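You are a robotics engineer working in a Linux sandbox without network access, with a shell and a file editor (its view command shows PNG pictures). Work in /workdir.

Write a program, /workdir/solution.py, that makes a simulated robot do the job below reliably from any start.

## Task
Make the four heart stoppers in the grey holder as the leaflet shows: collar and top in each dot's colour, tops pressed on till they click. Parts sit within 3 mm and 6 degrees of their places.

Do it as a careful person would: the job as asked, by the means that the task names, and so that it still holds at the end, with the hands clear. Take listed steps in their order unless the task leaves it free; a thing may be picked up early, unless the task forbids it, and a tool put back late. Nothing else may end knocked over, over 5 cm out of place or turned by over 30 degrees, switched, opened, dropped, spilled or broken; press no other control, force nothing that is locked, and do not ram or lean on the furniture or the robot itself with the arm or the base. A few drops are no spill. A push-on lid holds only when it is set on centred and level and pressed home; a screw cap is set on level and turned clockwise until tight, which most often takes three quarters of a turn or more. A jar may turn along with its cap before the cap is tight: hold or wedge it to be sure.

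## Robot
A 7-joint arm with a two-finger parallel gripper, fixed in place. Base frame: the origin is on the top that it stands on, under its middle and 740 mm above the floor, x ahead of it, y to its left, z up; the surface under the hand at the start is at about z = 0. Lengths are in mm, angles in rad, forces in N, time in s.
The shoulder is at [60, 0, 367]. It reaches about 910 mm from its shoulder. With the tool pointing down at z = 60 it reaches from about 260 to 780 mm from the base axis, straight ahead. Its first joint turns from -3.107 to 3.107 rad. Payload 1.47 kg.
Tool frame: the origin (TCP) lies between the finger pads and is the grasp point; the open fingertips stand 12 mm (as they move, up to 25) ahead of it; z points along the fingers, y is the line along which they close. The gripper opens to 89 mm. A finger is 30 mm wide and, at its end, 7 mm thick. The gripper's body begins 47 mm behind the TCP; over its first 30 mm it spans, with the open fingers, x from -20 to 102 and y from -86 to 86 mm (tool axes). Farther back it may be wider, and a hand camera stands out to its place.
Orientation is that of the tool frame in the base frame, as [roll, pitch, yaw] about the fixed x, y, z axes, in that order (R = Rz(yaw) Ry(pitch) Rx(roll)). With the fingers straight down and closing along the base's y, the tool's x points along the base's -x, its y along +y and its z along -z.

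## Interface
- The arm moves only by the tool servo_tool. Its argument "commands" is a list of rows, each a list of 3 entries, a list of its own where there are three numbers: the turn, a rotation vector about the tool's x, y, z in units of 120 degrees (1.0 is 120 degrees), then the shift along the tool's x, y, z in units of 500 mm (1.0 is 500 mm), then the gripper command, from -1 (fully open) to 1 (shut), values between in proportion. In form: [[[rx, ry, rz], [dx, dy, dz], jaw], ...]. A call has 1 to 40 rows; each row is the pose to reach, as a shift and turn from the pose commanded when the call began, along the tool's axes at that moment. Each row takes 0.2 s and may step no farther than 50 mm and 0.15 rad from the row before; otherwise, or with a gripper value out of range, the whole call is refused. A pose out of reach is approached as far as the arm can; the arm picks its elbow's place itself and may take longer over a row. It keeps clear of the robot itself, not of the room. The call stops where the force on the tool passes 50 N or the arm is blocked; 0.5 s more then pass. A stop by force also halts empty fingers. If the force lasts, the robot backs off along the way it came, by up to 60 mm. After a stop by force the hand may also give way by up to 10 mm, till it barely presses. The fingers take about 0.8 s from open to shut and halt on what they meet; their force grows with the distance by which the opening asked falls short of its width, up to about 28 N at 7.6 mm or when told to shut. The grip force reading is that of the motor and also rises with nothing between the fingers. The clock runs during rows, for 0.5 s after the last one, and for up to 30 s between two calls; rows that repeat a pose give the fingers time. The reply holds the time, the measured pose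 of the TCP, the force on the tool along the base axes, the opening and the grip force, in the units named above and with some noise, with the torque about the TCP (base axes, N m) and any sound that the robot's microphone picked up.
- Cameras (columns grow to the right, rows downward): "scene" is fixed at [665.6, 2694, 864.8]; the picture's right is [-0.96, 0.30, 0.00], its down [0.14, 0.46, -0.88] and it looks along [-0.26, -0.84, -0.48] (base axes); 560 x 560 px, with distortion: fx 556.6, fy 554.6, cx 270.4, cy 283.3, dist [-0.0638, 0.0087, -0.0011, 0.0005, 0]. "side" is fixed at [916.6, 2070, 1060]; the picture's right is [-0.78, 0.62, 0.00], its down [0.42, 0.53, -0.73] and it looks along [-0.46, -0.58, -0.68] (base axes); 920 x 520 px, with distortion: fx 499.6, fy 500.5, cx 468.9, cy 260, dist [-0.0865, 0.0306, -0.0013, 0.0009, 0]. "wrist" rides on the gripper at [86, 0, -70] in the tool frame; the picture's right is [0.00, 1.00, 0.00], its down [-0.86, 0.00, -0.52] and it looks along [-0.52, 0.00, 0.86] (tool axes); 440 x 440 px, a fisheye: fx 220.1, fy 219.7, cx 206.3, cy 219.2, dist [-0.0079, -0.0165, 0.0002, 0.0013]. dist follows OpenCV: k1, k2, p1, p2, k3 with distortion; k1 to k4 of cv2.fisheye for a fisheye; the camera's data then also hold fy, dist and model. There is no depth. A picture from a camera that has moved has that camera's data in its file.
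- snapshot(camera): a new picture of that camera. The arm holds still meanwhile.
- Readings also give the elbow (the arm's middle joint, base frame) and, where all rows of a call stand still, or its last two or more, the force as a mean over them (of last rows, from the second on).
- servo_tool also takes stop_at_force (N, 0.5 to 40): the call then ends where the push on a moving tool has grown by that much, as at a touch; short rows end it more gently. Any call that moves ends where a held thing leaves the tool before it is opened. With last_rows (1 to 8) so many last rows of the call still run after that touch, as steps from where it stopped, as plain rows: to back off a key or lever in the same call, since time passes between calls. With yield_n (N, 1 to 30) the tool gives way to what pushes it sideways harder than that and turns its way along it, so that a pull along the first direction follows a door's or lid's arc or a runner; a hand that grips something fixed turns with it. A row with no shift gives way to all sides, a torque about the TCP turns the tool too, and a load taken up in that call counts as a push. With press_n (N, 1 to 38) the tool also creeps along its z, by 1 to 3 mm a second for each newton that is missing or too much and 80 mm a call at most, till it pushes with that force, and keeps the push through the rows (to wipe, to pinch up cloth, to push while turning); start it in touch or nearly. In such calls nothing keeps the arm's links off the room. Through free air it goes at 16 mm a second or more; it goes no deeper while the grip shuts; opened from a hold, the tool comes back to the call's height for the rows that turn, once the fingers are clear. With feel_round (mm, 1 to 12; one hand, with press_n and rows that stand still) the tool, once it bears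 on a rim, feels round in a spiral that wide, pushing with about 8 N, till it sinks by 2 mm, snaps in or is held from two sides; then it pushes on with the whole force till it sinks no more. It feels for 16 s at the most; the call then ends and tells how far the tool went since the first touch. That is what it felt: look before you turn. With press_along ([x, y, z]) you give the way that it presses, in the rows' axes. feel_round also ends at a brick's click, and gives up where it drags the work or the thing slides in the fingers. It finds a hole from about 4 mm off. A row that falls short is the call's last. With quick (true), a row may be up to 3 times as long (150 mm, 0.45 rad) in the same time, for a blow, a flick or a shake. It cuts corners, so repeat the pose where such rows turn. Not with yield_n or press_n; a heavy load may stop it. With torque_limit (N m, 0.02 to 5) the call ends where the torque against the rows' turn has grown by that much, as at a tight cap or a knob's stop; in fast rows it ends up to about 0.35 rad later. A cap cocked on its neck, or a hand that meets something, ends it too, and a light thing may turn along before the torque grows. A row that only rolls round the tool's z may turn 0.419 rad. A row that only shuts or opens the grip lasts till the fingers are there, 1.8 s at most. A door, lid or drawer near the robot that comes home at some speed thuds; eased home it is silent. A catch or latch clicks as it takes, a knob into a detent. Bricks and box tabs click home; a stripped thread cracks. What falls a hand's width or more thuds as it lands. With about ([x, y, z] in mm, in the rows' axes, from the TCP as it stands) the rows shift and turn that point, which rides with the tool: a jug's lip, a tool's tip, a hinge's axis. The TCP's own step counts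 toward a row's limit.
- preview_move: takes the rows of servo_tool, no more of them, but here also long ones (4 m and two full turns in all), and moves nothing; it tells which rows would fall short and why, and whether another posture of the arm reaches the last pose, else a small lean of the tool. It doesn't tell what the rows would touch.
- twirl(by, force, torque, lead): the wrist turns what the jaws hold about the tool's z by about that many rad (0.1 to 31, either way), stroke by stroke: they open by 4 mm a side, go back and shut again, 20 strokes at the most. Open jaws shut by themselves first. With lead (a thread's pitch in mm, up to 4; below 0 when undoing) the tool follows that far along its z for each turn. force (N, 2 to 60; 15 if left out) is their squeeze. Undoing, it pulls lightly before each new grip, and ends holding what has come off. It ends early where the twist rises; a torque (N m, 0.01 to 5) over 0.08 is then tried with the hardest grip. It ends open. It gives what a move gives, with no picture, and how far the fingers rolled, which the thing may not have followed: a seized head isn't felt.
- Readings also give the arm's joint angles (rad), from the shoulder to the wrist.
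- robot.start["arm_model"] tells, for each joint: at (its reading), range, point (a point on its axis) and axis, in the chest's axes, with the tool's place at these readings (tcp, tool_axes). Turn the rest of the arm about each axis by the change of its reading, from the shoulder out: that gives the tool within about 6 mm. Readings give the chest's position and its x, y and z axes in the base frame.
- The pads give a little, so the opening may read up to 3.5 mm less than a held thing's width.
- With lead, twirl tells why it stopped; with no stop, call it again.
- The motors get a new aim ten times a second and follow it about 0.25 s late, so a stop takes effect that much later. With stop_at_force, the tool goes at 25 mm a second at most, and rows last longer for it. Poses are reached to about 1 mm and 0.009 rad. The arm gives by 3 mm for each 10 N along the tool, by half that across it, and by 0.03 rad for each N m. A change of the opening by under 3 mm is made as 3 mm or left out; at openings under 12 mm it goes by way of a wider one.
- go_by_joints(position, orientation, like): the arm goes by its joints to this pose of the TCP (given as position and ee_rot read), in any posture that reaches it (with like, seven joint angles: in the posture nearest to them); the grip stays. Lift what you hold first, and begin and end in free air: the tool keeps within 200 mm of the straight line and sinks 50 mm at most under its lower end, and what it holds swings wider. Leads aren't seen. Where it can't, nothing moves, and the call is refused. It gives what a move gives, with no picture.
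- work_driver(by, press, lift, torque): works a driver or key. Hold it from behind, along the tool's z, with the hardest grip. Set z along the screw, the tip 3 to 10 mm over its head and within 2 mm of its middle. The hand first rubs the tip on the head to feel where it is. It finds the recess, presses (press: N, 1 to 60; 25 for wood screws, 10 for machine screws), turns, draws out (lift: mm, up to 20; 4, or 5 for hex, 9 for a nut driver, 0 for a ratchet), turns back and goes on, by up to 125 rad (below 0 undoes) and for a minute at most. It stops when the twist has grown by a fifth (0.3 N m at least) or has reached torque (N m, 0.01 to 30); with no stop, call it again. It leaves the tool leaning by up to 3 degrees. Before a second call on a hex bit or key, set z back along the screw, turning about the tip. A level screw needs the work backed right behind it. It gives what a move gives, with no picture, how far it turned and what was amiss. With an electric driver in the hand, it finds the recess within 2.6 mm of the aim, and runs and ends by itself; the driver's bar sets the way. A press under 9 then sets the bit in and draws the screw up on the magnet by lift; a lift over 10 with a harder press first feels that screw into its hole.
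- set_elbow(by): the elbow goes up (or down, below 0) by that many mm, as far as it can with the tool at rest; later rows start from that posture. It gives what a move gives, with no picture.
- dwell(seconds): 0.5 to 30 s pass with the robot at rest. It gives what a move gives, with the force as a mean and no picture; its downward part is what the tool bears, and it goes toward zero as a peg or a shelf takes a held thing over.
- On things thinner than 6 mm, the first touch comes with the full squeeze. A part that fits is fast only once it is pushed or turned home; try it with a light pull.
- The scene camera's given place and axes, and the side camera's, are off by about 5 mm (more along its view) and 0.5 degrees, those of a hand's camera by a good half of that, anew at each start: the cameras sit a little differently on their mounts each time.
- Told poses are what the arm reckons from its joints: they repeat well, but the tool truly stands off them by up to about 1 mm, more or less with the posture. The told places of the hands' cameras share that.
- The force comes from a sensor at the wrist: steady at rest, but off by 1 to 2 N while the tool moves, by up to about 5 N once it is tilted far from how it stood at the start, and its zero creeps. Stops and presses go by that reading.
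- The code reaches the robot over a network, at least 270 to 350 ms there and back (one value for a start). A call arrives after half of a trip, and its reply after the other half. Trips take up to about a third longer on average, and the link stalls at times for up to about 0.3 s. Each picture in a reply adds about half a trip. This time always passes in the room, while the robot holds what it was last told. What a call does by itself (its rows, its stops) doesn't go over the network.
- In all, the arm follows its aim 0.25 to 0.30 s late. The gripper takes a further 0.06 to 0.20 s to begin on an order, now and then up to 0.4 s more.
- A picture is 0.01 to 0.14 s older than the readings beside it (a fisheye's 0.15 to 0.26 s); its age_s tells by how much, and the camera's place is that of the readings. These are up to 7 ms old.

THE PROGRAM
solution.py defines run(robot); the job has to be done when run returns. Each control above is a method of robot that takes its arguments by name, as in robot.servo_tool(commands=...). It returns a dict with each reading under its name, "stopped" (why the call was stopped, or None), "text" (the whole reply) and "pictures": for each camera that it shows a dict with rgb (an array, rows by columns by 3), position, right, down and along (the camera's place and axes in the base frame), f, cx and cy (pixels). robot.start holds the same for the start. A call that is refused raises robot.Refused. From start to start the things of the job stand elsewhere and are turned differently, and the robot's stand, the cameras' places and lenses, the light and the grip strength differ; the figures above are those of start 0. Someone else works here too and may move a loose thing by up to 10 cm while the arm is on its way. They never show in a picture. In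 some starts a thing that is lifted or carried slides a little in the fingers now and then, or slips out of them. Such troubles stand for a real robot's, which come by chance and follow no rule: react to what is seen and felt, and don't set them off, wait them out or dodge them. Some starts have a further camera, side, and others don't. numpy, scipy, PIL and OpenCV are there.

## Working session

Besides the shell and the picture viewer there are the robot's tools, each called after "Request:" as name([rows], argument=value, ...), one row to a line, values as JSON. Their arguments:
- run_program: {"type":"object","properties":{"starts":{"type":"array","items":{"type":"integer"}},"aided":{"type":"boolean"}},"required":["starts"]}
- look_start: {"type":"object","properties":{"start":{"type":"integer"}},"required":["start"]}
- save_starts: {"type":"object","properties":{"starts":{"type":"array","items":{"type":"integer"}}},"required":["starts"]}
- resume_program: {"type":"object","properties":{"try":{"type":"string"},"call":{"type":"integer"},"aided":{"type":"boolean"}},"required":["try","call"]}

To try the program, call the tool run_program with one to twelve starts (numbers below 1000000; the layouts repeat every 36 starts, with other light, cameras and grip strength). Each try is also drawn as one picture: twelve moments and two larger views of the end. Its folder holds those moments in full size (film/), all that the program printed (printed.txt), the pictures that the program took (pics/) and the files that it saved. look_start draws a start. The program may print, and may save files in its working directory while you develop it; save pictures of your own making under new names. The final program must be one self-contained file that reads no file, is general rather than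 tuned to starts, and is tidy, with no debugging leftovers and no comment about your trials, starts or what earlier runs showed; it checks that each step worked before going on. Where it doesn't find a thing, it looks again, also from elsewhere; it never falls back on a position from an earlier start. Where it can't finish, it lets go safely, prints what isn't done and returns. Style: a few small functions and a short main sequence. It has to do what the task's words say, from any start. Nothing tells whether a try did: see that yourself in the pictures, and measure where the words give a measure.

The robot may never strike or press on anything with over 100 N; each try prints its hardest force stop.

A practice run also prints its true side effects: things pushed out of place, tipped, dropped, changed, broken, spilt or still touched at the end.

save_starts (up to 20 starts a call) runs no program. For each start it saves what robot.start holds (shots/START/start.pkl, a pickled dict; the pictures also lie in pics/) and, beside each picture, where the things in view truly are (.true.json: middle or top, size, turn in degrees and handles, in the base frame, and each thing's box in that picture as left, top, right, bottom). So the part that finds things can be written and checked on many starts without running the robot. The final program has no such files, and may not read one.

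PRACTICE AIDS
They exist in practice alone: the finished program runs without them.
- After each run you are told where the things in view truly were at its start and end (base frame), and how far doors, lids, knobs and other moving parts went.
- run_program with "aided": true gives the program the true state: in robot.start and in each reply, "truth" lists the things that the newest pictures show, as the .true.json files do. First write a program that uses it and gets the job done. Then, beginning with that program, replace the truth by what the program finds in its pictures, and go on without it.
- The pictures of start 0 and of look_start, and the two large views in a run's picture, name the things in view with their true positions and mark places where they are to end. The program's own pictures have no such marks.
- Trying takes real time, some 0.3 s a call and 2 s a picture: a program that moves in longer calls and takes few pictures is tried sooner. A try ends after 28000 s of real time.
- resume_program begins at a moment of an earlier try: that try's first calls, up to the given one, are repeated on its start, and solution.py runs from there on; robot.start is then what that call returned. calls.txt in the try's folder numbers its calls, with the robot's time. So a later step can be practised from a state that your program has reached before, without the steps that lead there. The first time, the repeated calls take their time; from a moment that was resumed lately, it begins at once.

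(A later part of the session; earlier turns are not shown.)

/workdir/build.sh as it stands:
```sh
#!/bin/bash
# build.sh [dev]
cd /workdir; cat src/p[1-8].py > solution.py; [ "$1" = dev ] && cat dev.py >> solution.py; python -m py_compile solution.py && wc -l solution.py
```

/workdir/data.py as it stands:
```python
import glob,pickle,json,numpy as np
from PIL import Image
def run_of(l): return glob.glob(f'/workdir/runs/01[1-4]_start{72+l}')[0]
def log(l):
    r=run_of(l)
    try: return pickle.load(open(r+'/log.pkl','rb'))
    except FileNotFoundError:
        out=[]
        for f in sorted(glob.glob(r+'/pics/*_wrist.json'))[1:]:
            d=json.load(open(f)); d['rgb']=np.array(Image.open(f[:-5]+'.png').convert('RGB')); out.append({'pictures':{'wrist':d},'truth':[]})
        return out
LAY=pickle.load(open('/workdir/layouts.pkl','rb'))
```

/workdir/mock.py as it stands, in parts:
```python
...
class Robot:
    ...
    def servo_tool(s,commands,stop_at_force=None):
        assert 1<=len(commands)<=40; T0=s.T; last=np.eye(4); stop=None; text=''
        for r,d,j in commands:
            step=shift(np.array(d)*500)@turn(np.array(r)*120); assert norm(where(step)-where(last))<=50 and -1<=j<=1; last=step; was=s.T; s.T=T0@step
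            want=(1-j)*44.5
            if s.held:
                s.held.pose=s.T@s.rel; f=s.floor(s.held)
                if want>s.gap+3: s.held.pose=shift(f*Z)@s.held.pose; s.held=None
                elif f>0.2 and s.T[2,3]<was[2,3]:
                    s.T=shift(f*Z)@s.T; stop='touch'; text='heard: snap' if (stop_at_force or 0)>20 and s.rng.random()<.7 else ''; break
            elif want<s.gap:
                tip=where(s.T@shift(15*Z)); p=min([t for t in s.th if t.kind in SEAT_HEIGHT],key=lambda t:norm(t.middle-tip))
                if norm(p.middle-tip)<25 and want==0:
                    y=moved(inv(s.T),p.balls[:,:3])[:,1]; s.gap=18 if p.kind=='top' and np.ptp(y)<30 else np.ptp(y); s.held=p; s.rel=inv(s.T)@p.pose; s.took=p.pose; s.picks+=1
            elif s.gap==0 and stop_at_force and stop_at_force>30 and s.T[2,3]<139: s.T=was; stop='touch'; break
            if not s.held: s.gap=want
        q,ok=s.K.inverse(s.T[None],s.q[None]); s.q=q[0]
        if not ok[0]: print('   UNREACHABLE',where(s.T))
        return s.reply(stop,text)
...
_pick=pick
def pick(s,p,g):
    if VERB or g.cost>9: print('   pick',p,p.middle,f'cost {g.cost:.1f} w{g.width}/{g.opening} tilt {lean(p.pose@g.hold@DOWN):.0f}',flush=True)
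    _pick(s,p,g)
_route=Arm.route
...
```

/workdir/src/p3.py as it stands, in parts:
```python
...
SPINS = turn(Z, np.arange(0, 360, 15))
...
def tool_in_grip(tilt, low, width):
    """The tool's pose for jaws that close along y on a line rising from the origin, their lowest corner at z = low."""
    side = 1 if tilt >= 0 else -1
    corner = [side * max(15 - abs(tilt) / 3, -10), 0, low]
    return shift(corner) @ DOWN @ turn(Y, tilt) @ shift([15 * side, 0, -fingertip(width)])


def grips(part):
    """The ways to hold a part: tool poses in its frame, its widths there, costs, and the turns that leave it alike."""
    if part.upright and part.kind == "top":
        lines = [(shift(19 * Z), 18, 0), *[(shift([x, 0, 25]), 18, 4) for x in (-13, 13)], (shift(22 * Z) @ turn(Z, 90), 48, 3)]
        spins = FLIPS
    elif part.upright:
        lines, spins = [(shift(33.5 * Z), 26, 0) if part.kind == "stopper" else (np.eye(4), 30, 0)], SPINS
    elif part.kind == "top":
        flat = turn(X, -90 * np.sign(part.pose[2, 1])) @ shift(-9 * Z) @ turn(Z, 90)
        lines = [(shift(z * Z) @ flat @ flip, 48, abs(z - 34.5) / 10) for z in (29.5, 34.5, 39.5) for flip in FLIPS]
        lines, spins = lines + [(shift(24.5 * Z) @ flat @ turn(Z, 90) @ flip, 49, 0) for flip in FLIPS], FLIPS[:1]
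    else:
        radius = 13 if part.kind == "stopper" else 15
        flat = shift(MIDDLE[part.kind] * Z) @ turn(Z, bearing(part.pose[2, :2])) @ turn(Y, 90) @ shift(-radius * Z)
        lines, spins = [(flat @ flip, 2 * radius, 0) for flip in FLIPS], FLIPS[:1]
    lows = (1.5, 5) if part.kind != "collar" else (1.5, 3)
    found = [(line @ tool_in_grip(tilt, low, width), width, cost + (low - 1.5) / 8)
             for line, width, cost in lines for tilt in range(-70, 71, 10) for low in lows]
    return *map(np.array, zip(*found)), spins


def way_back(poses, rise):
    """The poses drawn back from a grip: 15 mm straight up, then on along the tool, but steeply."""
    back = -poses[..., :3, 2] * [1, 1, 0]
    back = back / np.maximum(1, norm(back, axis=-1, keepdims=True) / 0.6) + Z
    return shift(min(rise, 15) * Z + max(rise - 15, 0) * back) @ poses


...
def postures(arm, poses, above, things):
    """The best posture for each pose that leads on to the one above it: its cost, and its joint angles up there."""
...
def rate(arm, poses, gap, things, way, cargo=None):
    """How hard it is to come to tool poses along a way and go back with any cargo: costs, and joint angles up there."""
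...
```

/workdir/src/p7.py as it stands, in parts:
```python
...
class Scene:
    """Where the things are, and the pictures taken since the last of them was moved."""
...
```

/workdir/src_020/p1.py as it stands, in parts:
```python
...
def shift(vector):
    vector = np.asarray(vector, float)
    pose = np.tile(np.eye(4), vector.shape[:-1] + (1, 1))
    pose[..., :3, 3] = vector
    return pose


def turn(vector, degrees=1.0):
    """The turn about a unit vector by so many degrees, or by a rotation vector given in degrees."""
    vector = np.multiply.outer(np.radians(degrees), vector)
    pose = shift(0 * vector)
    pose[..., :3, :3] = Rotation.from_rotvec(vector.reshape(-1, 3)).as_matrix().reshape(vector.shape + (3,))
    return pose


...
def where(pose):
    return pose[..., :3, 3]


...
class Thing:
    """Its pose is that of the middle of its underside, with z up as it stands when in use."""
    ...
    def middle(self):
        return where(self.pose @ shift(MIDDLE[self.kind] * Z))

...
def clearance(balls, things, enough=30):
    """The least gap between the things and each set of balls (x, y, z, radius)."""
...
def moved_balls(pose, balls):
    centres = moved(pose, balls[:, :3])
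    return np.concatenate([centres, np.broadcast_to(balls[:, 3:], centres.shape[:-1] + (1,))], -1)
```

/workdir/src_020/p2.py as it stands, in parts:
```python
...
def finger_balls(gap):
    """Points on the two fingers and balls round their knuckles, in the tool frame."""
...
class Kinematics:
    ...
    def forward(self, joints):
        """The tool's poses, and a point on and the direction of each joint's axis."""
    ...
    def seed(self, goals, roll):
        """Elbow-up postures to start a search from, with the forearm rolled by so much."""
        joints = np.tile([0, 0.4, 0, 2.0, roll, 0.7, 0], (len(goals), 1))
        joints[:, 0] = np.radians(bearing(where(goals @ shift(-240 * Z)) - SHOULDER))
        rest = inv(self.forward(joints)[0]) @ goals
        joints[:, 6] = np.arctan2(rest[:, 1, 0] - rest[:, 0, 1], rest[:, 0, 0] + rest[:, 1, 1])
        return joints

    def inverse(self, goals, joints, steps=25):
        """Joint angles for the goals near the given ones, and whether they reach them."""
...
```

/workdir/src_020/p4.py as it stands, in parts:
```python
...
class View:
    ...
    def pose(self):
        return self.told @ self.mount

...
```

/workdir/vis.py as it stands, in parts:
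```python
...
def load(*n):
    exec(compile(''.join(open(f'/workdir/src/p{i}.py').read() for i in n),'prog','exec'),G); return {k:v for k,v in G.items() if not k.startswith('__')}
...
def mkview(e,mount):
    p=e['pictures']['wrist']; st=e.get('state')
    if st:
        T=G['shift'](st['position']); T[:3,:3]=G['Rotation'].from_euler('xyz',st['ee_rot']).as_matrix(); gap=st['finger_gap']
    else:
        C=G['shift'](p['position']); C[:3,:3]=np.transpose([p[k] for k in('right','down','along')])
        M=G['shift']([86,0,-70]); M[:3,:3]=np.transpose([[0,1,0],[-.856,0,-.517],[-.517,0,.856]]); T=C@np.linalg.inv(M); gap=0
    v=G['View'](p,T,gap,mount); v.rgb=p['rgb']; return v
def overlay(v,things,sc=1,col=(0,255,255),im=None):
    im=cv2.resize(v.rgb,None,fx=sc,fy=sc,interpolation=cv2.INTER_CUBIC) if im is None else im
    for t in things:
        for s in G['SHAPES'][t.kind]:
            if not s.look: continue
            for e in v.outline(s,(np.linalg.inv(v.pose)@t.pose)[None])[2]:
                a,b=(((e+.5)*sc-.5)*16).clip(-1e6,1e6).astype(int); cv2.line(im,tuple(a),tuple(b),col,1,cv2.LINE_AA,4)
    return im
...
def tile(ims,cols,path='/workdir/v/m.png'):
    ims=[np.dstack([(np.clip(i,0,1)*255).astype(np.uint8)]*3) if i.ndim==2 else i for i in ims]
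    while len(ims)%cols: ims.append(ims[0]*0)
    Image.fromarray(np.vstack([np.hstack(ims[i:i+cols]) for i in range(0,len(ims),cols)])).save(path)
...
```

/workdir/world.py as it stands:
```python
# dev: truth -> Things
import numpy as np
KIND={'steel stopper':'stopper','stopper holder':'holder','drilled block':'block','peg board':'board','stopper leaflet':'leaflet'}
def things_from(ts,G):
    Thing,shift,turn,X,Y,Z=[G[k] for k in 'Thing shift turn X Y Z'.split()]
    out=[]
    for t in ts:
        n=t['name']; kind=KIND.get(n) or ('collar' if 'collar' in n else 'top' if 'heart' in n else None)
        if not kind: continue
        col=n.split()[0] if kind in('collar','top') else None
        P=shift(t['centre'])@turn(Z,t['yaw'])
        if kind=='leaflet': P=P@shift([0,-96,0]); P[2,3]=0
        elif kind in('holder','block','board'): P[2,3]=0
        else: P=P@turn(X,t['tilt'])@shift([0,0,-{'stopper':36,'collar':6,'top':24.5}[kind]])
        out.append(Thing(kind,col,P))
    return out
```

View /workdir/v/m.png

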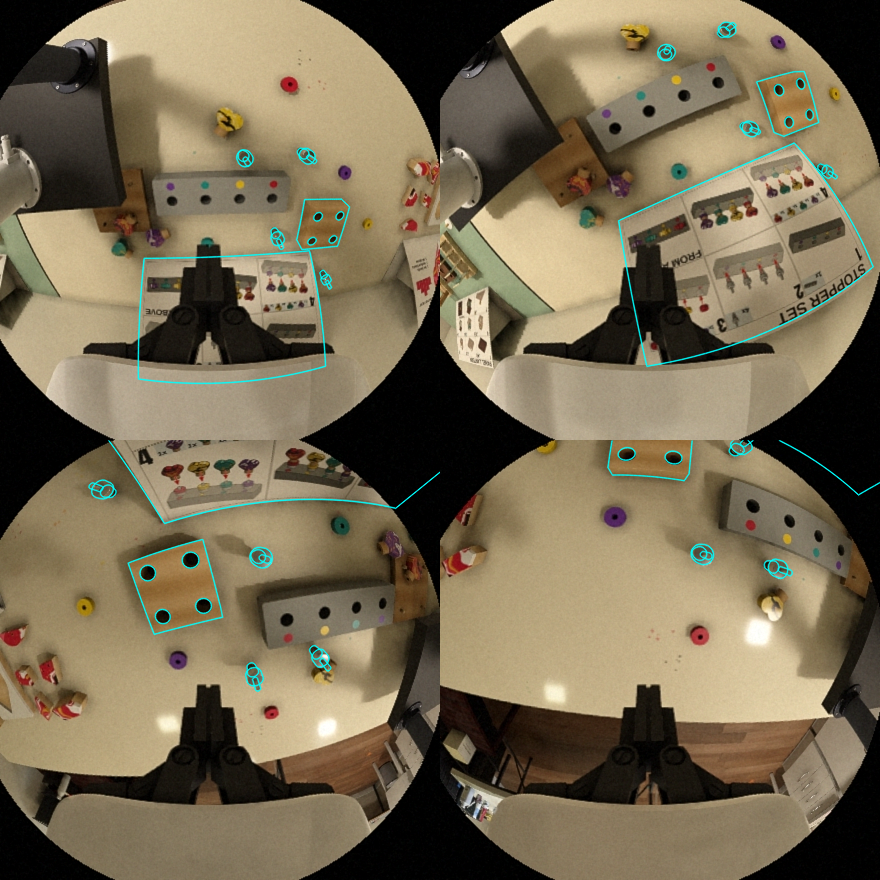

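View /workdir/runs/022_start1/pics/000_scene.png

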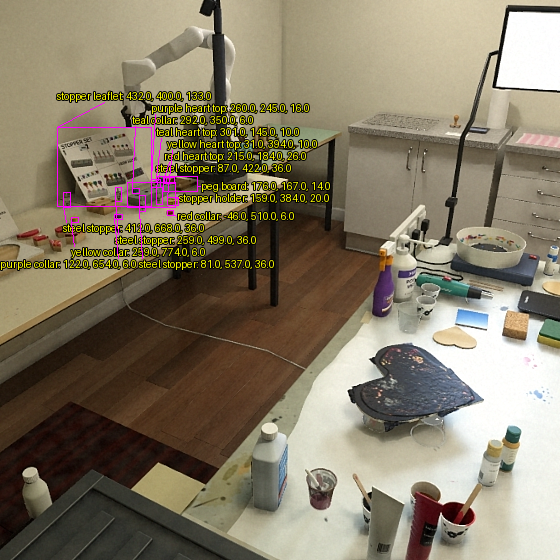

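```bash
cd /workdir && export OMP_NUM_THREADS=1 OPENBLAS_NUM_THREADS=1 && cat > t40.py <<'E'
import sys
sys.argv=['x']
exec(open('mock.py').read())
R=Robot(1); arm=Arm(R); sc=Scene(arm); sc.things+=R.th; sc.holder=R.H
part=[t for t in R.th if t.kind=='stopper' and t.middle[0]>400][0]
others=sc.others(part)
holds,widths,costs,spins=grips(part)
for play in (18,10):
    poses=(part.pose@spins[:,None]@holds).reshape(-1,4,4)
    balls=np.vstack([finger_balls(26+play),HAND])
    G=np.array([clearance(moved_balls(way_back(poses,r),balls),others) for r in (0,6,18,29,40,52,65,HOVER)]).T
    c,j=postures(arm,poses,way_back(poses,HOVER),others)
    c0,j0=postures(arm,poses,way_back(poses,HOVER),[])
    c1,j1=postures(arm,poses,poses,others)
    print('free hand',(G.min(1)>0).sum(),'posture ok',np.isfinite(c).sum(),np.isfinite(c0).sum(),np.isfinite(c1).sum())
    for i in np.argsort(-G.min(1)+100*~np.isfinite(c0))[:8]:
        print(play,'z',poses[i][:3,2].round(2).tolist(),'x',poses[i][:3,0].round(2),G[i],c[i].round(1),c0[i].round(1),c1[i].round(1),j0[i].round(1))
    cost,_=rate(arm,poses,26+play,others,way_back,part); print(np.sort(cost)[:5])
E
python t40.py
```

```text
free hand 148 posture ok 194 239 194
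18 z [0.86, -0.06, -0.5] x [ 0.5 -0.   0.9] [-3.1 -1.1  4.4 11.8 20.  20.6 22.8 30. ] 1.3 1.3 1.2 [ 1.4  1.2 -0.1  0.9 -1.1  1.2  2. ]
18 z [0.86, -0.06, -0.5] x [ 0.5 -0.   0.9] [-4.3 -2.3  3.  10.6 19.  20.6 21.7 30. ] 1.4 1.4 1.2 [ 1.4  1.2 -0.1  0.9 -1.1  1.2  2. ]
18 z [0.76, -0.05, -0.64] x [ 0.6 -0.   0.8] [-4.9 -2.9  2.3 10.3 18.6 20.4 20.9 30. ] 1.1 1.1 1.0 [ 1.4  1.1 -0.1  1.  -0.9  1.1  1.9]
18 z [0.76, -0.05, -0.64] x [ 0.6 -0.   0.8] [-5.5 -4.1  1.2  9.1 17.5 20.4 20.9 30. ] 1.1 1.1 1.0 [ 1.4  1.1 -0.1  1.  -0.9  1.1  1.9]
18 z [0.64, -0.04, -0.77] x [ 0.8 -0.1  0.6] [-6.  -6.  -0.8  8.  16.  20.2 20.8 30. ] 1.0 1.0 0.9 [ 1.4  1.1 -0.   0.9 -0.7  1.1  1.8]
18 z [0.64, -0.04, -0.77] x [ 0.8 -0.1  0.6] [-6.  -6.  -2.   7.3 14.9 20.2 20.8 30. ] 1.0 1.0 0.9 [ 1.4  1.1 -0.   0.9 -0.7  1.1  1.8]
18 z [0.64, -0.04, -0.77] x [-0.8  0.1 -0.6] [-6.  -6.  -2.   7.3 14.9 20.2 20.8 30. ] 0.7 0.7 0.7 [ 1.3  1.1 -0.   0.9 -0.8  1.1 -1.4]
18 z [0.64, -0.04, -0.77] x [-0.8  0.1 -0.6] [-6.  -6.  -0.8  8.  16.  20.2 20.8 30. ] 0.7 0.7 0.7 [ 1.3  1.1 -0.   0.9 -0.8  1.1 -1.4]
[inf inf inf inf inf]
free hand 154 posture ok 194 239 194
10 z [0.86, -0.06, -0.5] x [ 0.5 -0.   0.9] [-1.2 -0.4  4.8 12.7 20.8 24.5 25.  30. ] 1.4 1.4 1.2 [ 1.4  1.2 -0.1  0.9 -1.1  1.2  2. ]
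10 z [0.86, -0.06, -0.5] x [ 0.5 -0.   0.9] [-1.2  0.7  6.  13.6 22.  24.5 25.  30. ] 1.3 1.3 1.2 [ 1.4  1.2 -0.1  0.9 -1.1  1.2  2. ]
10 z [0.76, -0.05, -0.64] x [ 0.6 -0.   0.8] [-1.6 -1.6  3.  11.6 19.3 24.3 24.9 30. ] 1.1 1.1 1.0 [ 1.4  1.1 -0.1  1.  -0.9  1.1  1.9]
10 z [0.76, -0.05, -0.64] x [ 0.6 -0.   0.8] [-1.6 -1.1  4.2 12.3 20.5 24.3 24.9 30. ] 1.1 1.1 1.0 [ 1.4  1.1 -0.1  1.  -0.9  1.1  1.9]
10 z [0.64, -0.04, -0.77] x [ 0.8 -0.1  0.6] [-2.  -2.   1.1  9.4 17.9 24.2 24.7 30. ] 1.0 1.0 0.9 [ 1.4  1.1 -0.   0.9 -0.7  1.1  1.8]
10 z [0.64, -0.04, -0.77] x [ 0.8 -0.1  0.6] [-2.  -2.  -0.1  8.3 16.7 24.2 24.7 30. ] 1.0 1.0 0.9 [ 1.4  1.1 -0.   0.9 -0.7  1.1  1.8]
10 z [0.64, -0.04, -0.77] x [-0.8  0.1 -0.6] [-2.  -2.  -0.1  8.3 16.7 24.2 24.7 30. ] 0.7 0.7 0.7 [ 1.3  1.1 -0.   0.9 -0.8  1.1 -1.4]
10 z [0.64, -0.04, -0.77] x [-0.8  0.1 -0.6] [-2.  -2.   1.1  9.4 17.9 24.2 24.7 30. ] 0.7 0.7 0.7 [ 1.3  1.1 -0.   0.9 -0.8  1.1 -1.4]
[inf inf inf inf inf]
```

```bash
cd /workdir && export OMP_NUM_THREADS=1 OPENBLAS_NUM_THREADS=1 && cat > t40.py <<'E'
import sys
sys.argv=['x']
exec(open('mock.py').read())
R=Robot(1); arm=Arm(R); sc=Scene(arm); sc.things+=R.th; sc.holder=R.H
print(arm.model.low,arm.model.high)
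part=[t for t in R.th if t.kind=='stopper' and t.middle[0]>400][0]
part.pose=shift(where(part.pose))
others=sc.others(part)
holds,widths,costs,spins=grips(part)
for a in range(-24,12,2):
  out=[]
  for play in (18,10):
    poses=(part.pose@turn(Z,np.array([a,a+180]))[:,None]@holds).reshape(-1,4,4)
    cost,j=rate(arm,poses,26+play,others,way_back,part); i=cost.argmin(); out.append((round(cost[i],1),poses[i][:3,2].round(2).tolist(),j[i].round(1).tolist()))
  print(a,out)
E
python t40.py
```

```text
[-3.  -1.9 -3.   0.  -3.  -1.6 -3. ] [3.  2.  3.  3.1 3.  3.  3. ]
-24 [(np.float64(inf), [0.86, -0.38, -0.34], [0.0, 0.0, 0.0, 0.0, 0.0, 0.0, 0.0]), (np.float64(inf), [0.86, -0.38, -0.34], [0.0, 0.0, 0.0, 0.0, 0.0, 0.0, 0.0])]
-22 [(np.float64(inf), [0.87, -0.35, -0.34], [0.0, 0.0, 0.0, 0.0, 0.0, 0.0, 0.0]), (np.float64(inf), [0.87, -0.35, -0.34], [0.0, 0.0, 0.0, 0.0, 0.0, 0.0, 0.0])]
-20 [(np.float64(inf), [0.88, -0.32, -0.34], [0.0, 0.0, 0.0, 0.0, 0.0, 0.0, 0.0]), (np.float64(inf), [0.88, -0.32, -0.34], [0.0, 0.0, 0.0, 0.0, 0.0, 0.0, 0.0])]
-18 [(np.float64(inf), [0.89, -0.29, -0.34], [0.0, 0.0, 0.0, 0.0, 0.0, 0.0, 0.0]), (np.float64(inf), [0.89, -0.29, -0.34], [0.0, 0.0, 0.0, 0.0, 0.0, 0.0, 0.0])]
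-16 [(np.float64(inf), [0.9, -0.26, -0.34], [0.0, 0.0, 0.0, 0.0, 0.0, 0.0, 0.0]), (np.float64(inf), [0.9, -0.26, -0.34], [0.0, 0.0, 0.0, 0.0, 0.0, 0.0, 0.0])]
-14 [(np.float64(inf), [0.91, -0.23, -0.34], [0.0, 0.0, 0.0, 0.0, 0.0, 0.0, 0.0]), (np.float64(inf), [0.91, -0.23, -0.34], [0.0, 0.0, 0.0, 0.0, 0.0, 0.0, 0.0])]
-12 [(np.float64(inf), [0.92, -0.2, -0.34], [0.0, 0.0, 0.0, 0.0, 0.0, 0.0, 0.0]), (np.float64(inf), [0.92, -0.2, -0.34], [0.0, 0.0, 0.0, 0.0, 0.0, 0.0, 0.0])]
-10 [(np.float64(inf), [0.93, -0.16, -0.34], [0.0, 0.0, 0.0, 0.0, 0.0, 0.0, 0.0]), (np.float64(inf), [0.93, -0.16, -0.34], [0.0, 0.0, 0.0, 0.0, 0.0, 0.0, 0.0])]
-8 [(np.float64(inf), [0.93, -0.13, -0.34], [0.0, 0.0, 0.0, 0.0, 0.0, 0.0, 0.0]), (np.float64(inf), [0.93, -0.13, -0.34], [0.0, 0.0, 0.0, 0.0, 0.0, 0.0, 0.0])]
-6 [(np.float64(inf), [0.93, -0.1, -0.34], [0.0, 0.0, 0.0, 0.0, 0.0, 0.0, 0.0]), (np.float64(inf), [0.93, -0.1, -0.34], [0.0, 0.0, 0.0, 0.0, 0.0, 0.0, 0.0])]
-4 [(np.float64(inf), [0.94, -0.07, -0.34], [0.0, 0.0, 0.0, 0.0, 0.0, 0.0, 0.0]), (np.float64(inf), [0.94, -0.07, -0.34], [0.0, 0.0, 0.0, 0.0, 0.0, 0.0, 0.0])]
-2 [(np.float64(inf), [0.94, -0.03, -0.34], [0.0, 0.0, 0.0, 0.0, 0.0, 0.0, 0.0]), (np.float64(inf), [0.94, -0.03, -0.34], [0.0, 0.0, 0.0, 0.0, 0.0, 0.0, 0.0])]
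0 [(np.float64(inf), [0.94, 0.0, -0.34], [0.0, 0.0, 0.0, 0.0, 0.0, 0.0, 0.0]), (np.float64(inf), [0.94, 0.0, -0.34], [0.0, 0.0, 0.0, 0.0, 0.0, 0.0, 0.0])]
2 [(np.float64(inf), [0.94, 0.03, -0.34], [0.0, 0.0, 0.0, 0.0, 0.0, 0.0, 0.0]), (np.float64(inf), [0.94, 0.03, -0.34], [0.0, 0.0, 0.0, 0.0, 0.0, 0.0, 0.0])]
4 [(np.float64(inf), [0.94, 0.07, -0.34], [0.0, 0.0, 0.0, 0.0, 0.0, 0.0, 0.0]), (np.float64(inf), [0.94, 0.07, -0.34], [0.0, 0.0, 0.0, 0.0, 0.0, 0.0, 0.0])]
6 [(np.float64(inf), [0.93, 0.1, -0.34], [0.0, 0.0, 0.0, 0.0, 0.0, 0.0, 0.0]), (np.float64(inf), [0.93, 0.1, -0.34], [0.0, 0.0, 0.0, 0.0, 0.0, 0.0, 0.0])]
8 [(np.float64(inf), [0.93, 0.13, -0.34], [0.0, 0.0, 0.0, 0.0, 0.0, 0.0, 0.0]), (np.float64(inf), [0.93, 0.13, -0.34], [0.0, 0.0, 0.0, 0.0, 0.0, 0.0, 0.0])]
10 [(np.float64(inf), [0.93, 0.16, -0.34], [0.0, 0.0, 0.0, 0.0, 0.0, 0.0, 0.0]), (np.float64(inf), [0.93, 0.16, -0.34], [0.0, 0.0, 0.0, 0.0, 0.0, 0.0, 0.0])]
```

```bash
cd /workdir && export OMP_NUM_THREADS=1 OPENBLAS_NUM_THREADS=1 && cat > t40.py <<'E'
import sys
sys.argv=['x']
exec(open('mock.py').read())
np.set_printoptions(precision=2)
R=Robot(1); arm=Arm(R); sc=Scene(arm); sc.things+=R.th; sc.holder=R.H
part=[t for t in R.th if t.kind=='stopper' and t.middle[0]>400][0]
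part.pose=shift(where(part.pose))
others=sc.others(part); M=arm.model
for a in (-4,-8,-12,-15,-20):
  for tilt in (30,40,50,60):
    P=part.pose@turn(Z,a)@shift(33.5*Z)@tool_in_grip(-tilt,5,26)
    if P[0,2]<0: P=part.pose@turn(Z,a)@shift(33.5*Z)@tool_in_grip(tilt,5,26)
    balls=np.vstack([finger_balls(36),HAND])
    g=[clearance(moved_balls(way_back(P,r),balls)[None],others)[0] for r in (0,6,18)]
    r=[]
    for steps in (25,200):
        j,ok=M.inverse(P[None],M.seed(P[None],-1.6),steps); r.append((bool(ok[0]),round(norm(where(M.forward(j)[0][0])-where(P)),1),j[0].round(1).tolist()))
    print(a,tilt,np.round(g,1),r)
E
python t40.py
```

```text
-4 30 [-2.6 -2.6 -2.5] [(True, np.float64(0.0), [1.2, 1.4, 0.0, 0.6, -0.6, 1.0, -1.6]), (True, np.float64(0.0), [1.2, 1.4, -0.0, 0.6, -0.6, 1.0, -1.6])]
-4 40 [-2.  -2.   1.1] [(True, np.float64(0.0), [1.3, 1.4, -0.0, 0.7, -0.8, 1.0, -1.4]), (True, np.float64(0.0), [1.3, 1.4, -0.0, 0.7, -0.8, 1.0, -1.4])]
-4 50 [-10.2  -5.9   4.2] [(True, np.float64(0.0), [1.3, 1.4, -0.0, 0.7, -1.0, 1.1, -1.2]), (True, np.float64(0.0), [1.3, 1.4, -0.1, 0.7, -1.0, 1.1, -1.3])]
-4 60 [-14.1 -14.1 -12. ] [(True, np.float64(0.0), [1.4, 1.5, -0.1, 0.6, -1.1, 1.2, -1.2]), (True, np.float64(0.0), [1.4, 1.5, -0.1, 0.6, -1.1, 1.2, -1.2])]
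-8 30 [-0.9 -0.9 -0.3] [(False, np.float64(3.3), [1.3, 1.6, -0.2, 0.3, -0.4, 1.2, -1.6]), (False, np.float64(3.4), [1.3, 1.5, -0.2, 0.5, -0.4, 1.1, -1.6])]
-8 40 [0.1 0.1 4.5] [(False, np.float64(1.0), [1.3, 1.6, -0.2, 0.4, -0.5, 1.2, -1.5]), (False, np.float64(1.0), [1.3, 1.6, -0.2, 0.4, -0.5, 1.2, -1.5])]
-8 50 [-3.4 -0.2  7.9] [(False, np.float64(3.9), [1.4, 1.7, -0.2, 0.3, -0.7, 1.2, -1.4]), (False, np.float64(4.3), [1.4, 1.6, -0.3, 0.5, -0.7, 1.2, -1.3])]
-8 60 [-6.2 -6.2 -4.8] [(False, np.float64(15.3), [1.4, 1.8, -0.4, 0.1, -0.7, 1.3, -1.3]), (False, np.float64(16.1), [1.5, 1.5, -0.5, 0.7, -0.6, 1.1, -1.2])]
-12 30 [0.9 0.9 2.8] [(False, np.float64(15.5), [1.3, 1.7, -0.3, 0.2, -0.2, 1.3, -1.6]), (False, np.float64(12.2), [1.3, 1.5, -0.3, 0.5, -0.2, 1.1, -1.5])]
-12 40 [2.5 2.5 8. ] [(False, np.float64(6.5), [1.4, 1.6, -0.4, 0.4, -0.3, 1.2, -1.5]), (False, np.float64(12.9), [1.4, 1.5, -0.4, 0.5, -0.4, 1.1, -1.4])]
-12 50 [ 3.8  6.2 11.6] [(False, np.float64(16.8), [1.4, 1.6, -0.4, 0.5, -0.5, 1.2, -1.3]), (False, np.float64(55.4), [1.3, 1.8, -0.5, 0.0, -0.4, 1.4, -1.4])]
-12 60 [1.6 1.6 2.3] [(False, np.float64(27.5), [1.4, 1.5, -0.3, 0.6, -0.8, 1.2, -1.2]), (False, np.float64(32.7), [1.4, 1.8, -0.4, 0.1, -0.7, 1.4, -1.3])]
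-15 30 [2.4 2.4 5.2] [(False, np.float64(18.8), [1.3, 1.5, -0.2, 0.5, -0.3, 1.2, -1.5]), (False, np.float64(37.5), [1.2, 1.7, -0.3, 0.0, -0.2, 1.4, -1.6])]
-15 40 [ 4.4  5.1 10.5] [(False, np.float64(22.2), [1.4, 1.5, -0.3, 0.5, -0.4, 1.2, -1.4]), (False, np.float64(29.2), [1.3, 1.7, -0.3, 0.0, -0.4, 1.4, -1.5])]
-15 50 [ 6.9  8.9 14.4] [(False, np.float64(28.0), [1.4, 1.5, -0.3, 0.5, -0.6, 1.2, -1.3]), (False, np.float64(35.1), [1.3, 1.8, -0.4, 0.0, -0.5, 1.4, -1.4])]
-15 60 [7.3 7.3 7.8] [(False, np.float64(37.4), [1.5, 1.6, -0.3, 0.5, -0.7, 1.3, -1.2]), (False, np.float64(44.2), [1.4, 1.8, -0.4, 0.0, -0.6, 1.4, -1.3])]
-20 30 [5.1 5.1 9.2] [(False, np.float64(31.2), [1.3, 1.4, -0.2, 0.6, -0.3, 1.2, -1.4]), (False, np.float64(34.7), [1.3, 1.7, -0.2, 0.1, -0.3, 1.4, -1.5])]
-20 40 [ 7.7  9.3 14.8] [(False, np.float64(35.4), [1.4, 1.5, -0.3, 0.6, -0.4, 1.2, -1.3]), (False, np.float64(42.0), [1.3, 1.7, -0.3, 0.1, -0.3, 1.4, -1.4])]
-20 50 [11.4 13.4 18.9] [(False, np.float64(43.6), [1.4, 1.5, -0.3, 0.5, -0.5, 1.3, -1.2]), (False, np.float64(51.4), [1.3, 1.8, -0.4, 0.0, -0.4, 1.5, -1.3])]
-20 60 [14.  16.  17.4] [(False, np.float64(54.9), [1.5, 1.5, -0.3, 0.5, -0.6, 1.3, -1.1]), (False, np.float64(63.3), [1.4, 1.8, -0.5, 0.0, -0.4, 1.5, -1.3])]
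```

```bash
cd /workdir && export OMP_NUM_THREADS=1 OPENBLAS_NUM_THREADS=1 && python - <<'E'
s=open('src/p3.py').read()
s=s.replace("""        lines, spins = [(shift(33.5 * Z), 26, 0) if part.kind == "stopper" else (np.eye(4), 30, 0)], SPINS
""","""        lines = [(shift(33.5 * Z), 26, 0), (shift(49 * Z), 8, 4)] if part.kind == "stopper" else [(np.eye(4), 30, 0)]
        spins = SPINS
""")
open('src/p3.py','w').write(s)
s=open('mock.py').read()
s=s.replace("if norm(p.middle-tip)<25 and want==0:","if norm(p.middle-tip)<32 and want==0:")
s=s.replace("s.gap=18 if p.kind=='top' and np.ptp(y)<30 else np.ptp(y);","s.gap=s.width;")
s=s.replace("def pick(s,p,g):\n","def pick(s,p,g):\n    R.width=g.width\n")
open('mock.py','w').write(s)
E
python mock.py -v 1 | grep -v route | head -22;  ./build.sh dev; (python mock.py 3 4 5 7 8 9 10 11 15 16 17 18 19 > /tmp/m1.txt 2>&1 &  python mock.py 20 22 23 24 25 26 27 28 29 30 31 32 33 34 35 > /tmp/m2.txt 2>&1 &) ; sleep 500; cat /tmp/m1.txt /tmp/m2.txt | uniq -c
```

```text
layout 1
   pick stopper [412. 668.  41.] cost 9.4 w8/18 tilt 30
   pick stopper [259. 499.  41.] cost 1.8 w26/44 tilt 0
   pick stopper [ 81. 537.  41.] cost 2.0 w26/44 tilt 0
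   pick stopper [ 87. 422.  41.] cost 2.8 w26/44 tilt 10
   pick red top [215. 184.  26.] cost 5.0 w48/66 tilt 43
   pick purple top [260. 245.  16.] cost 6.5 w48/66 tilt 57
   pick yellow top [ 31. 394.  10.] cost 5.1 w48/66 tilt 13
   pick teal top [301. 145.  10.] cost 7.1 w48/66 tilt 23
   pick red collar [-46. 510.   6.] cost 1.5 w30/48 tilt 0
   pick yellow collar [259. 774.   6.] cost 3.6 w30/48 tilt 30
   pick teal collar [292. 350.   6.] cost 2.0 w30/48 tilt 10
   pick purple collar [122. 654.   6.] cost 1.9 w30/48 tilt 10
   pick red top [ 52.  576.   24.5] cost 0.6 w18/36 tilt 0
   pick purple top [ 20.  288.   24.5] cost 3.4 w18/36 tilt 20
   pick yellow top [-172.   384.    24.5] cost 7.4 w18/36 tilt 30
   pick teal top [-172.   512.    24.5] cost 7.4 w18/36 tilt 20
All four heart stoppers are made.
   picks 16 calls 285 t 37
1436 solution.py
      1 layout 3
      1 All four heart stoppers are made.
      1    picks 16 calls 272 t 46
      1 layout 4
      1    pick yellow top [286. 176.  10.] cost 11.4 w49/67 tilt 10
      1    pick purple top [ 33. 301.  10.] cost 9.8 w49/67 tilt 10
      1 All four heart stoppers are made.
      1    picks 18 calls 300 t 51
      1 layout 5
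      1    pick red top [ 230. -252.   10.] cost 12.6 w49/67 tilt 20
      1 All four heart stoppers are made.
      1    picks 17 calls 295 t 49
      1 layout 7
      1 All four heart stoppers are made.
      1    picks 15 calls 258 t 41
      1 layout 8
      1    pick yellow top [487. 424.  17.] cost 9.1 w49/67 tilt 9
      1    pick red top [429. 387.  10.] cost 12.1 w48/58 tilt 13
      1 All four heart stoppers are made.
      1    picks 17 calls 284 t 42
      1 layout 9
      1    pick purple top [ 211. -350.   10.] cost 9.6 w49/67 tilt 3
      1 All four heart stoppers are made.
      1    picks 17 calls 296 t 40
      1 layout 10
      1 All four heart stoppers are made.
      1    picks 17 calls 281 t 52
      1 layout 11
      1    pick teal top [255. 104.  26.] cost 10.8 w48/66 tilt 17
      1    pick purple top [323. -32.  10.] cost 9.6 w49/67 tilt 20
      1 All four heart stoppers are made.
      1    picks 18 calls 289 t 47
      1 layout 15
      1    pick teal top [224. 137.  26.] cost 11.2 w48/66 tilt 27
      1    pick purple top [222. 367.  10.] cost 9.2 w49/67 tilt 3
      1 All four heart stoppers are made.
      1    picks 18 calls 299 t 52
      1 layout 16
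      1    pick yellow top [184. 305.  19.] cost 10.4 w49/67 tilt 32
      1 All four heart stoppers are made.
      1    picks 17 calls 275 t 44
      1 layout 17
      1 layout 20
      1 All four heart stoppers are made.
      1    picks 17 calls 283 t 48
      1 layout 22
      1    pick teal top [326.  29.  10.] cost 9.0 w48/66 tilt 33
      1 All four heart stoppers are made.
      1    picks 16 calls 253 t 36
      1 layout 23
      1    pick yellow top [685. 422.  10.] cost 9.7 w49/67 tilt 20
      1 All four heart stoppers are made.
      1    picks 17 calls 276 t 46
      1 layout 24
      1 All four heart stoppers are made.
      1    picks 16 calls 267 t 43
      1 layout 25
      2    UNREACHABLE [461.4  27.  279.6]
      1    pick red top [ 165. -190.   10.] cost 12.0 w49/67 tilt 40
      1 All four heart stoppers are made.
      1    picks 17 calls 281 t 48
      1 layout 26
      1 All four heart stoppers are made.
      1    picks 16 calls 271 t 36
      1 layout 27
      1    UNREACHABLE [460.7  41.6 321.5]
      1    pick red top [ 326. -130.   10.] cost 9.7 w48/66 tilt 23
      1 All four heart stoppers are made.
      1    picks 16 calls 280 t 40
      1 layout 28
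      1    pick red top [280. -16.  18.] cost 10.6 w49/67 tilt 30
      1    pick purple top [448. 274.  18.] cost 11.8 w48/66 tilt 6
      1 All four heart stoppers are made.
      1    picks 18 calls 294 t 47
      1 layout 29
      1    pick red top [315. -96.  10.] cost 10.6 w48/58 tilt 13
      1    UNREACHABLE [287.6 -83.8 125.5]
      1    pick teal top [369. -17.  10.] cost 11.0 w48/66 tilt 3
      1 All four heart stoppers are made.
      1    picks 17 calls 279 t 48
      1 layout 30
      1    pick red top [270. -87.  10.] cost 11.8 w49/67 tilt 30
      1    pick yellow top [137. 361.  10.] cost 9.0 w48/66 tilt 7
      1 All four heart stoppers are made.
      1    picks 18 calls 305 t 54
      1 layout 31
      1    pick purple top [841. 237.  26.] cost 13.1 w48/66 tilt 47
```

```bash
cd /workdir; sleep 200; tail -n 14 /tmp/m1.txt; tail -n 18 /tmp/m2.txt | uniq -c; pgrep -f mock.py; free -m
```

```text
   pick yellow top [184. 305.  19.] cost 10.4 w49/67 tilt 32
All four heart stoppers are made.
   picks 17 calls 275 t 44
layout 17
All four heart stoppers are made.
   picks 16 calls 286 t 43
layout 18
   UNREACHABLE [458.   63.7 298.4]
All four heart stoppers are made.
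   picks 16 calls 273 t 40
layout 19
   pick red top [271. -40.  15.] cost 9.4 w48/66 tilt 10
All four heart stoppers are made.
   picks 16 calls 269 t 41
      2 Setback: none of the parts needed next can be found and gripped
      1 Not done: collar at hole 3, top at hole 1, top at hole 2, top at hole 3, top at hole 4
      1    picks 11 calls 762 t 58
      1 layout 32
      1 All four heart stoppers are made.
      1    picks 17 calls 278 t 43
      1 layout 33
      1 All four heart stoppers are made.
      1    picks 16 calls 277 t 44
      1 layout 34
      1    pick red top [357.  41.  25.] cost 9.2 w48/66 tilt 10
      1    pick purple top [328. 197.  18.] cost 10.2 w48/66 tilt 9
      1 All four heart stoppers are made.
      1    picks 17 calls 293 t 51
      1 layout 35
      1 All four heart stoppers are made.
      1    picks 16 calls 276 t 41
               total        used        free      shared  buff/cache   available
Mem:            3984         314        3564          13         333        3669
Swap:              0           0           0
```

```bash
cd /workdir && export OMP_NUM_THREADS=1 OPENBLAS_NUM_THREADS=1 && python - <<'E'
from data import *
for l in (31,8):
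  for o in LAY[l]: print(o['name'],o['centre'],o.get('yaw'),o.get('tilt'),o.get('size'))
  print()
E
grep -A8 "layout 31" /tmp/m2.txt | uniq -c; ls v | grep cal31; python - <<'E'
import pickle,sys
sys.path.insert(0,'/workdir')
import vis; globals().update(vis.load(1,2,3,4,5))
for l in (31,8,0): print(pickle.load(open(f'/workdir/v/cal{l}.pkl','rb'))[2])
E
```

```text
drilled block [335.0, 393.0, 19.0] 0.0 0 [100.0, 108.0, 38.0]
tall poured block [25.0, 227.0, 21.0] 100.0 0 [35.0, 95.0, 42.0]
medium poured block [28.0, 324.0, 16.0] -20.0 0 [35.0, 57.0, 31.0]
red collar [471.0, 250.0, 6.0] 32.0 0 [30.0, 30.0, 12.0]
yellow collar [542.0, 287.0, 6.0] 178.0 0 [30.0, 30.0, 12.0]
teal collar [308.0, 590.0, 6.0] -174.0 0 [30.0, 30.0, 12.0]
purple collar [442.0, 429.0, 6.0] -139.0 0 [30.0, 30.0, 12.0]
stopper holder [429.0, 149.0, 20.0] 13.0 0 [252.0, 74.0, 40.0]
steel stopper [217.0, 444.0, 36.0] -148.0 0 [26.0, 26.0, 72.0]
steel stopper [370.0, 268.0, 36.0] 21.0 0 [26.0, 26.0, 72.0]
steel stopper [198.0, 294.0, 36.0] 41.0 0 [26.0, 26.0, 72.0]
steel stopper [672.0, 234.0, 36.0] -131.0 0 [26.0, 26.0, 72.0]
red heart top [559.0, 381.0, 10.0] 179.0 93 [48.0, 22.0, 49.0]
yellow heart top [756.0, 431.0, 10.0] 75.0 93 [48.0, 22.0, 49.0]
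teal heart top [627.0, 313.0, 10.0] 64.0 93 [48.0, 22.0, 49.0]
purple heart top [841.0, 237.0, 26.0] 147.0 93 [48.0, 22.0, 49.0]

drilled block [335.0, 393.0, 19.0] 0.0 0 [100.0, 108.0, 38.0]
tall poured block [25.0, 227.0, 21.0] 100.0 0 [35.0, 95.0, 42.0]
medium poured block [28.0, 324.0, 16.0] -20.0 0 [35.0, 57.0, 31.0]
red collar [257.0, 272.0, 6.0] 110.0 0 [30.0, 30.0, 12.0]
yellow collar [611.0, 178.0, 6.0] 114.0 0 [30.0, 30.0, 12.0]
teal collar [573.0, 423.0, 6.0] 79.0 0 [30.0, 30.0, 12.0]
purple collar [463.0, 409.0, 6.0] 84.0 0 [30.0, 30.0, 12.0]
stopper holder [520.0, 279.0, 20.0] -3.0 0 [252.0, 74.0, 40.0]
steel stopper [398.0, 166.0, 36.0] -137.0 0 [26.0, 26.0, 72.0]
steel stopper [202.0, 445.0, 36.0] -15.0 0 [26.0, 26.0, 72.0]
steel stopper [244.0, 376.0, 36.0] 93.0 0 [26.0, 26.0, 72.0]
steel stopper [255.0, 186.0, 36.0] -63.0 0 [26.0, 26.0, 72.0]
red heart top [429.0, 387.0, 10.0] -53.0 93 [48.0, 22.0, 49.0]
yellow heart top [487.0, 424.0, 17.0] -172.0 99 [48.0, 22.0, 49.0]
teal heart top [854.0, 200.0, 41.0] 44.0 0 [48.0, 22.0, 49.0]
purple heart top [711.0, 285.0, 10.0] 161.0 93 [48.0, 22.0, 49.0]

      1 layout 31
      1    pick purple top [841. 237.  26.] cost 13.1 w48/66 tilt 47
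      7 Setback: none of the parts needed next can be found and gripped
cal31.pkl
[[  1.    -0.     0.   546.83]
 [  0.     1.     0.   490.86]
 [  0.     0.     1.     0.  ]
 [  0.     0.     0.     1.  ]]
[[ -0.13   0.99   0.   386.33]
 [ -0.99  -0.13   0.   683.  ]
 [  0.     0.     1.     0.  ]
 [  0.     0.     0.     1.  ]]
[[ -0.69   0.72   0.   724.32]
 [ -0.72  -0.69   0.   110.55]
 [  0.     0.     1.     0.  ]
 [  0.     0.     0.     1.  ]]
```

```bash
cd /workdir && export OMP_NUM_THREADS=1 OPENBLAS_NUM_THREADS=1 && python - <<'E'
from data import *
for l in (31,8,0):
    L=log(l); s={(o['name'],tuple(o['centre']),o['yaw']) for e in L for o in (e.get('truth') or []) if 'leaflet' in o['name'] or 'board' in o['name']}
    print(l,len(L),s, run_of(l))
E
cat > t41.py <<'E'
from vis import *
globals().update(load(1,2,3,4,5))
ims=[]
for l in (31,8):
  L=log(l); cal=pickle.load(open(f'v/cal{l}.pkl','rb'))
  T=things_from(LAY[l],G)+[Thing('leaflet',None,cal[2])]
  th=[t for t in T if t.kind in('collar','leaflet','block')]
  o=np.argsort([np.linalg.norm(np.array(e['pictures']['wrist']['position'])[:2]-[350,400]) for e in L])
  for i in o[:3]:
    v=mkview(L[i],cal[0]); ims.append(overlay(v,th))
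tile(ims,3)
E
python t41.py
```

```text
31 10 set() /workdir/runs/014_start103
8 10 set() /workdir/runs/012_start80
0 10 set() /workdir/runs/012_start72
```

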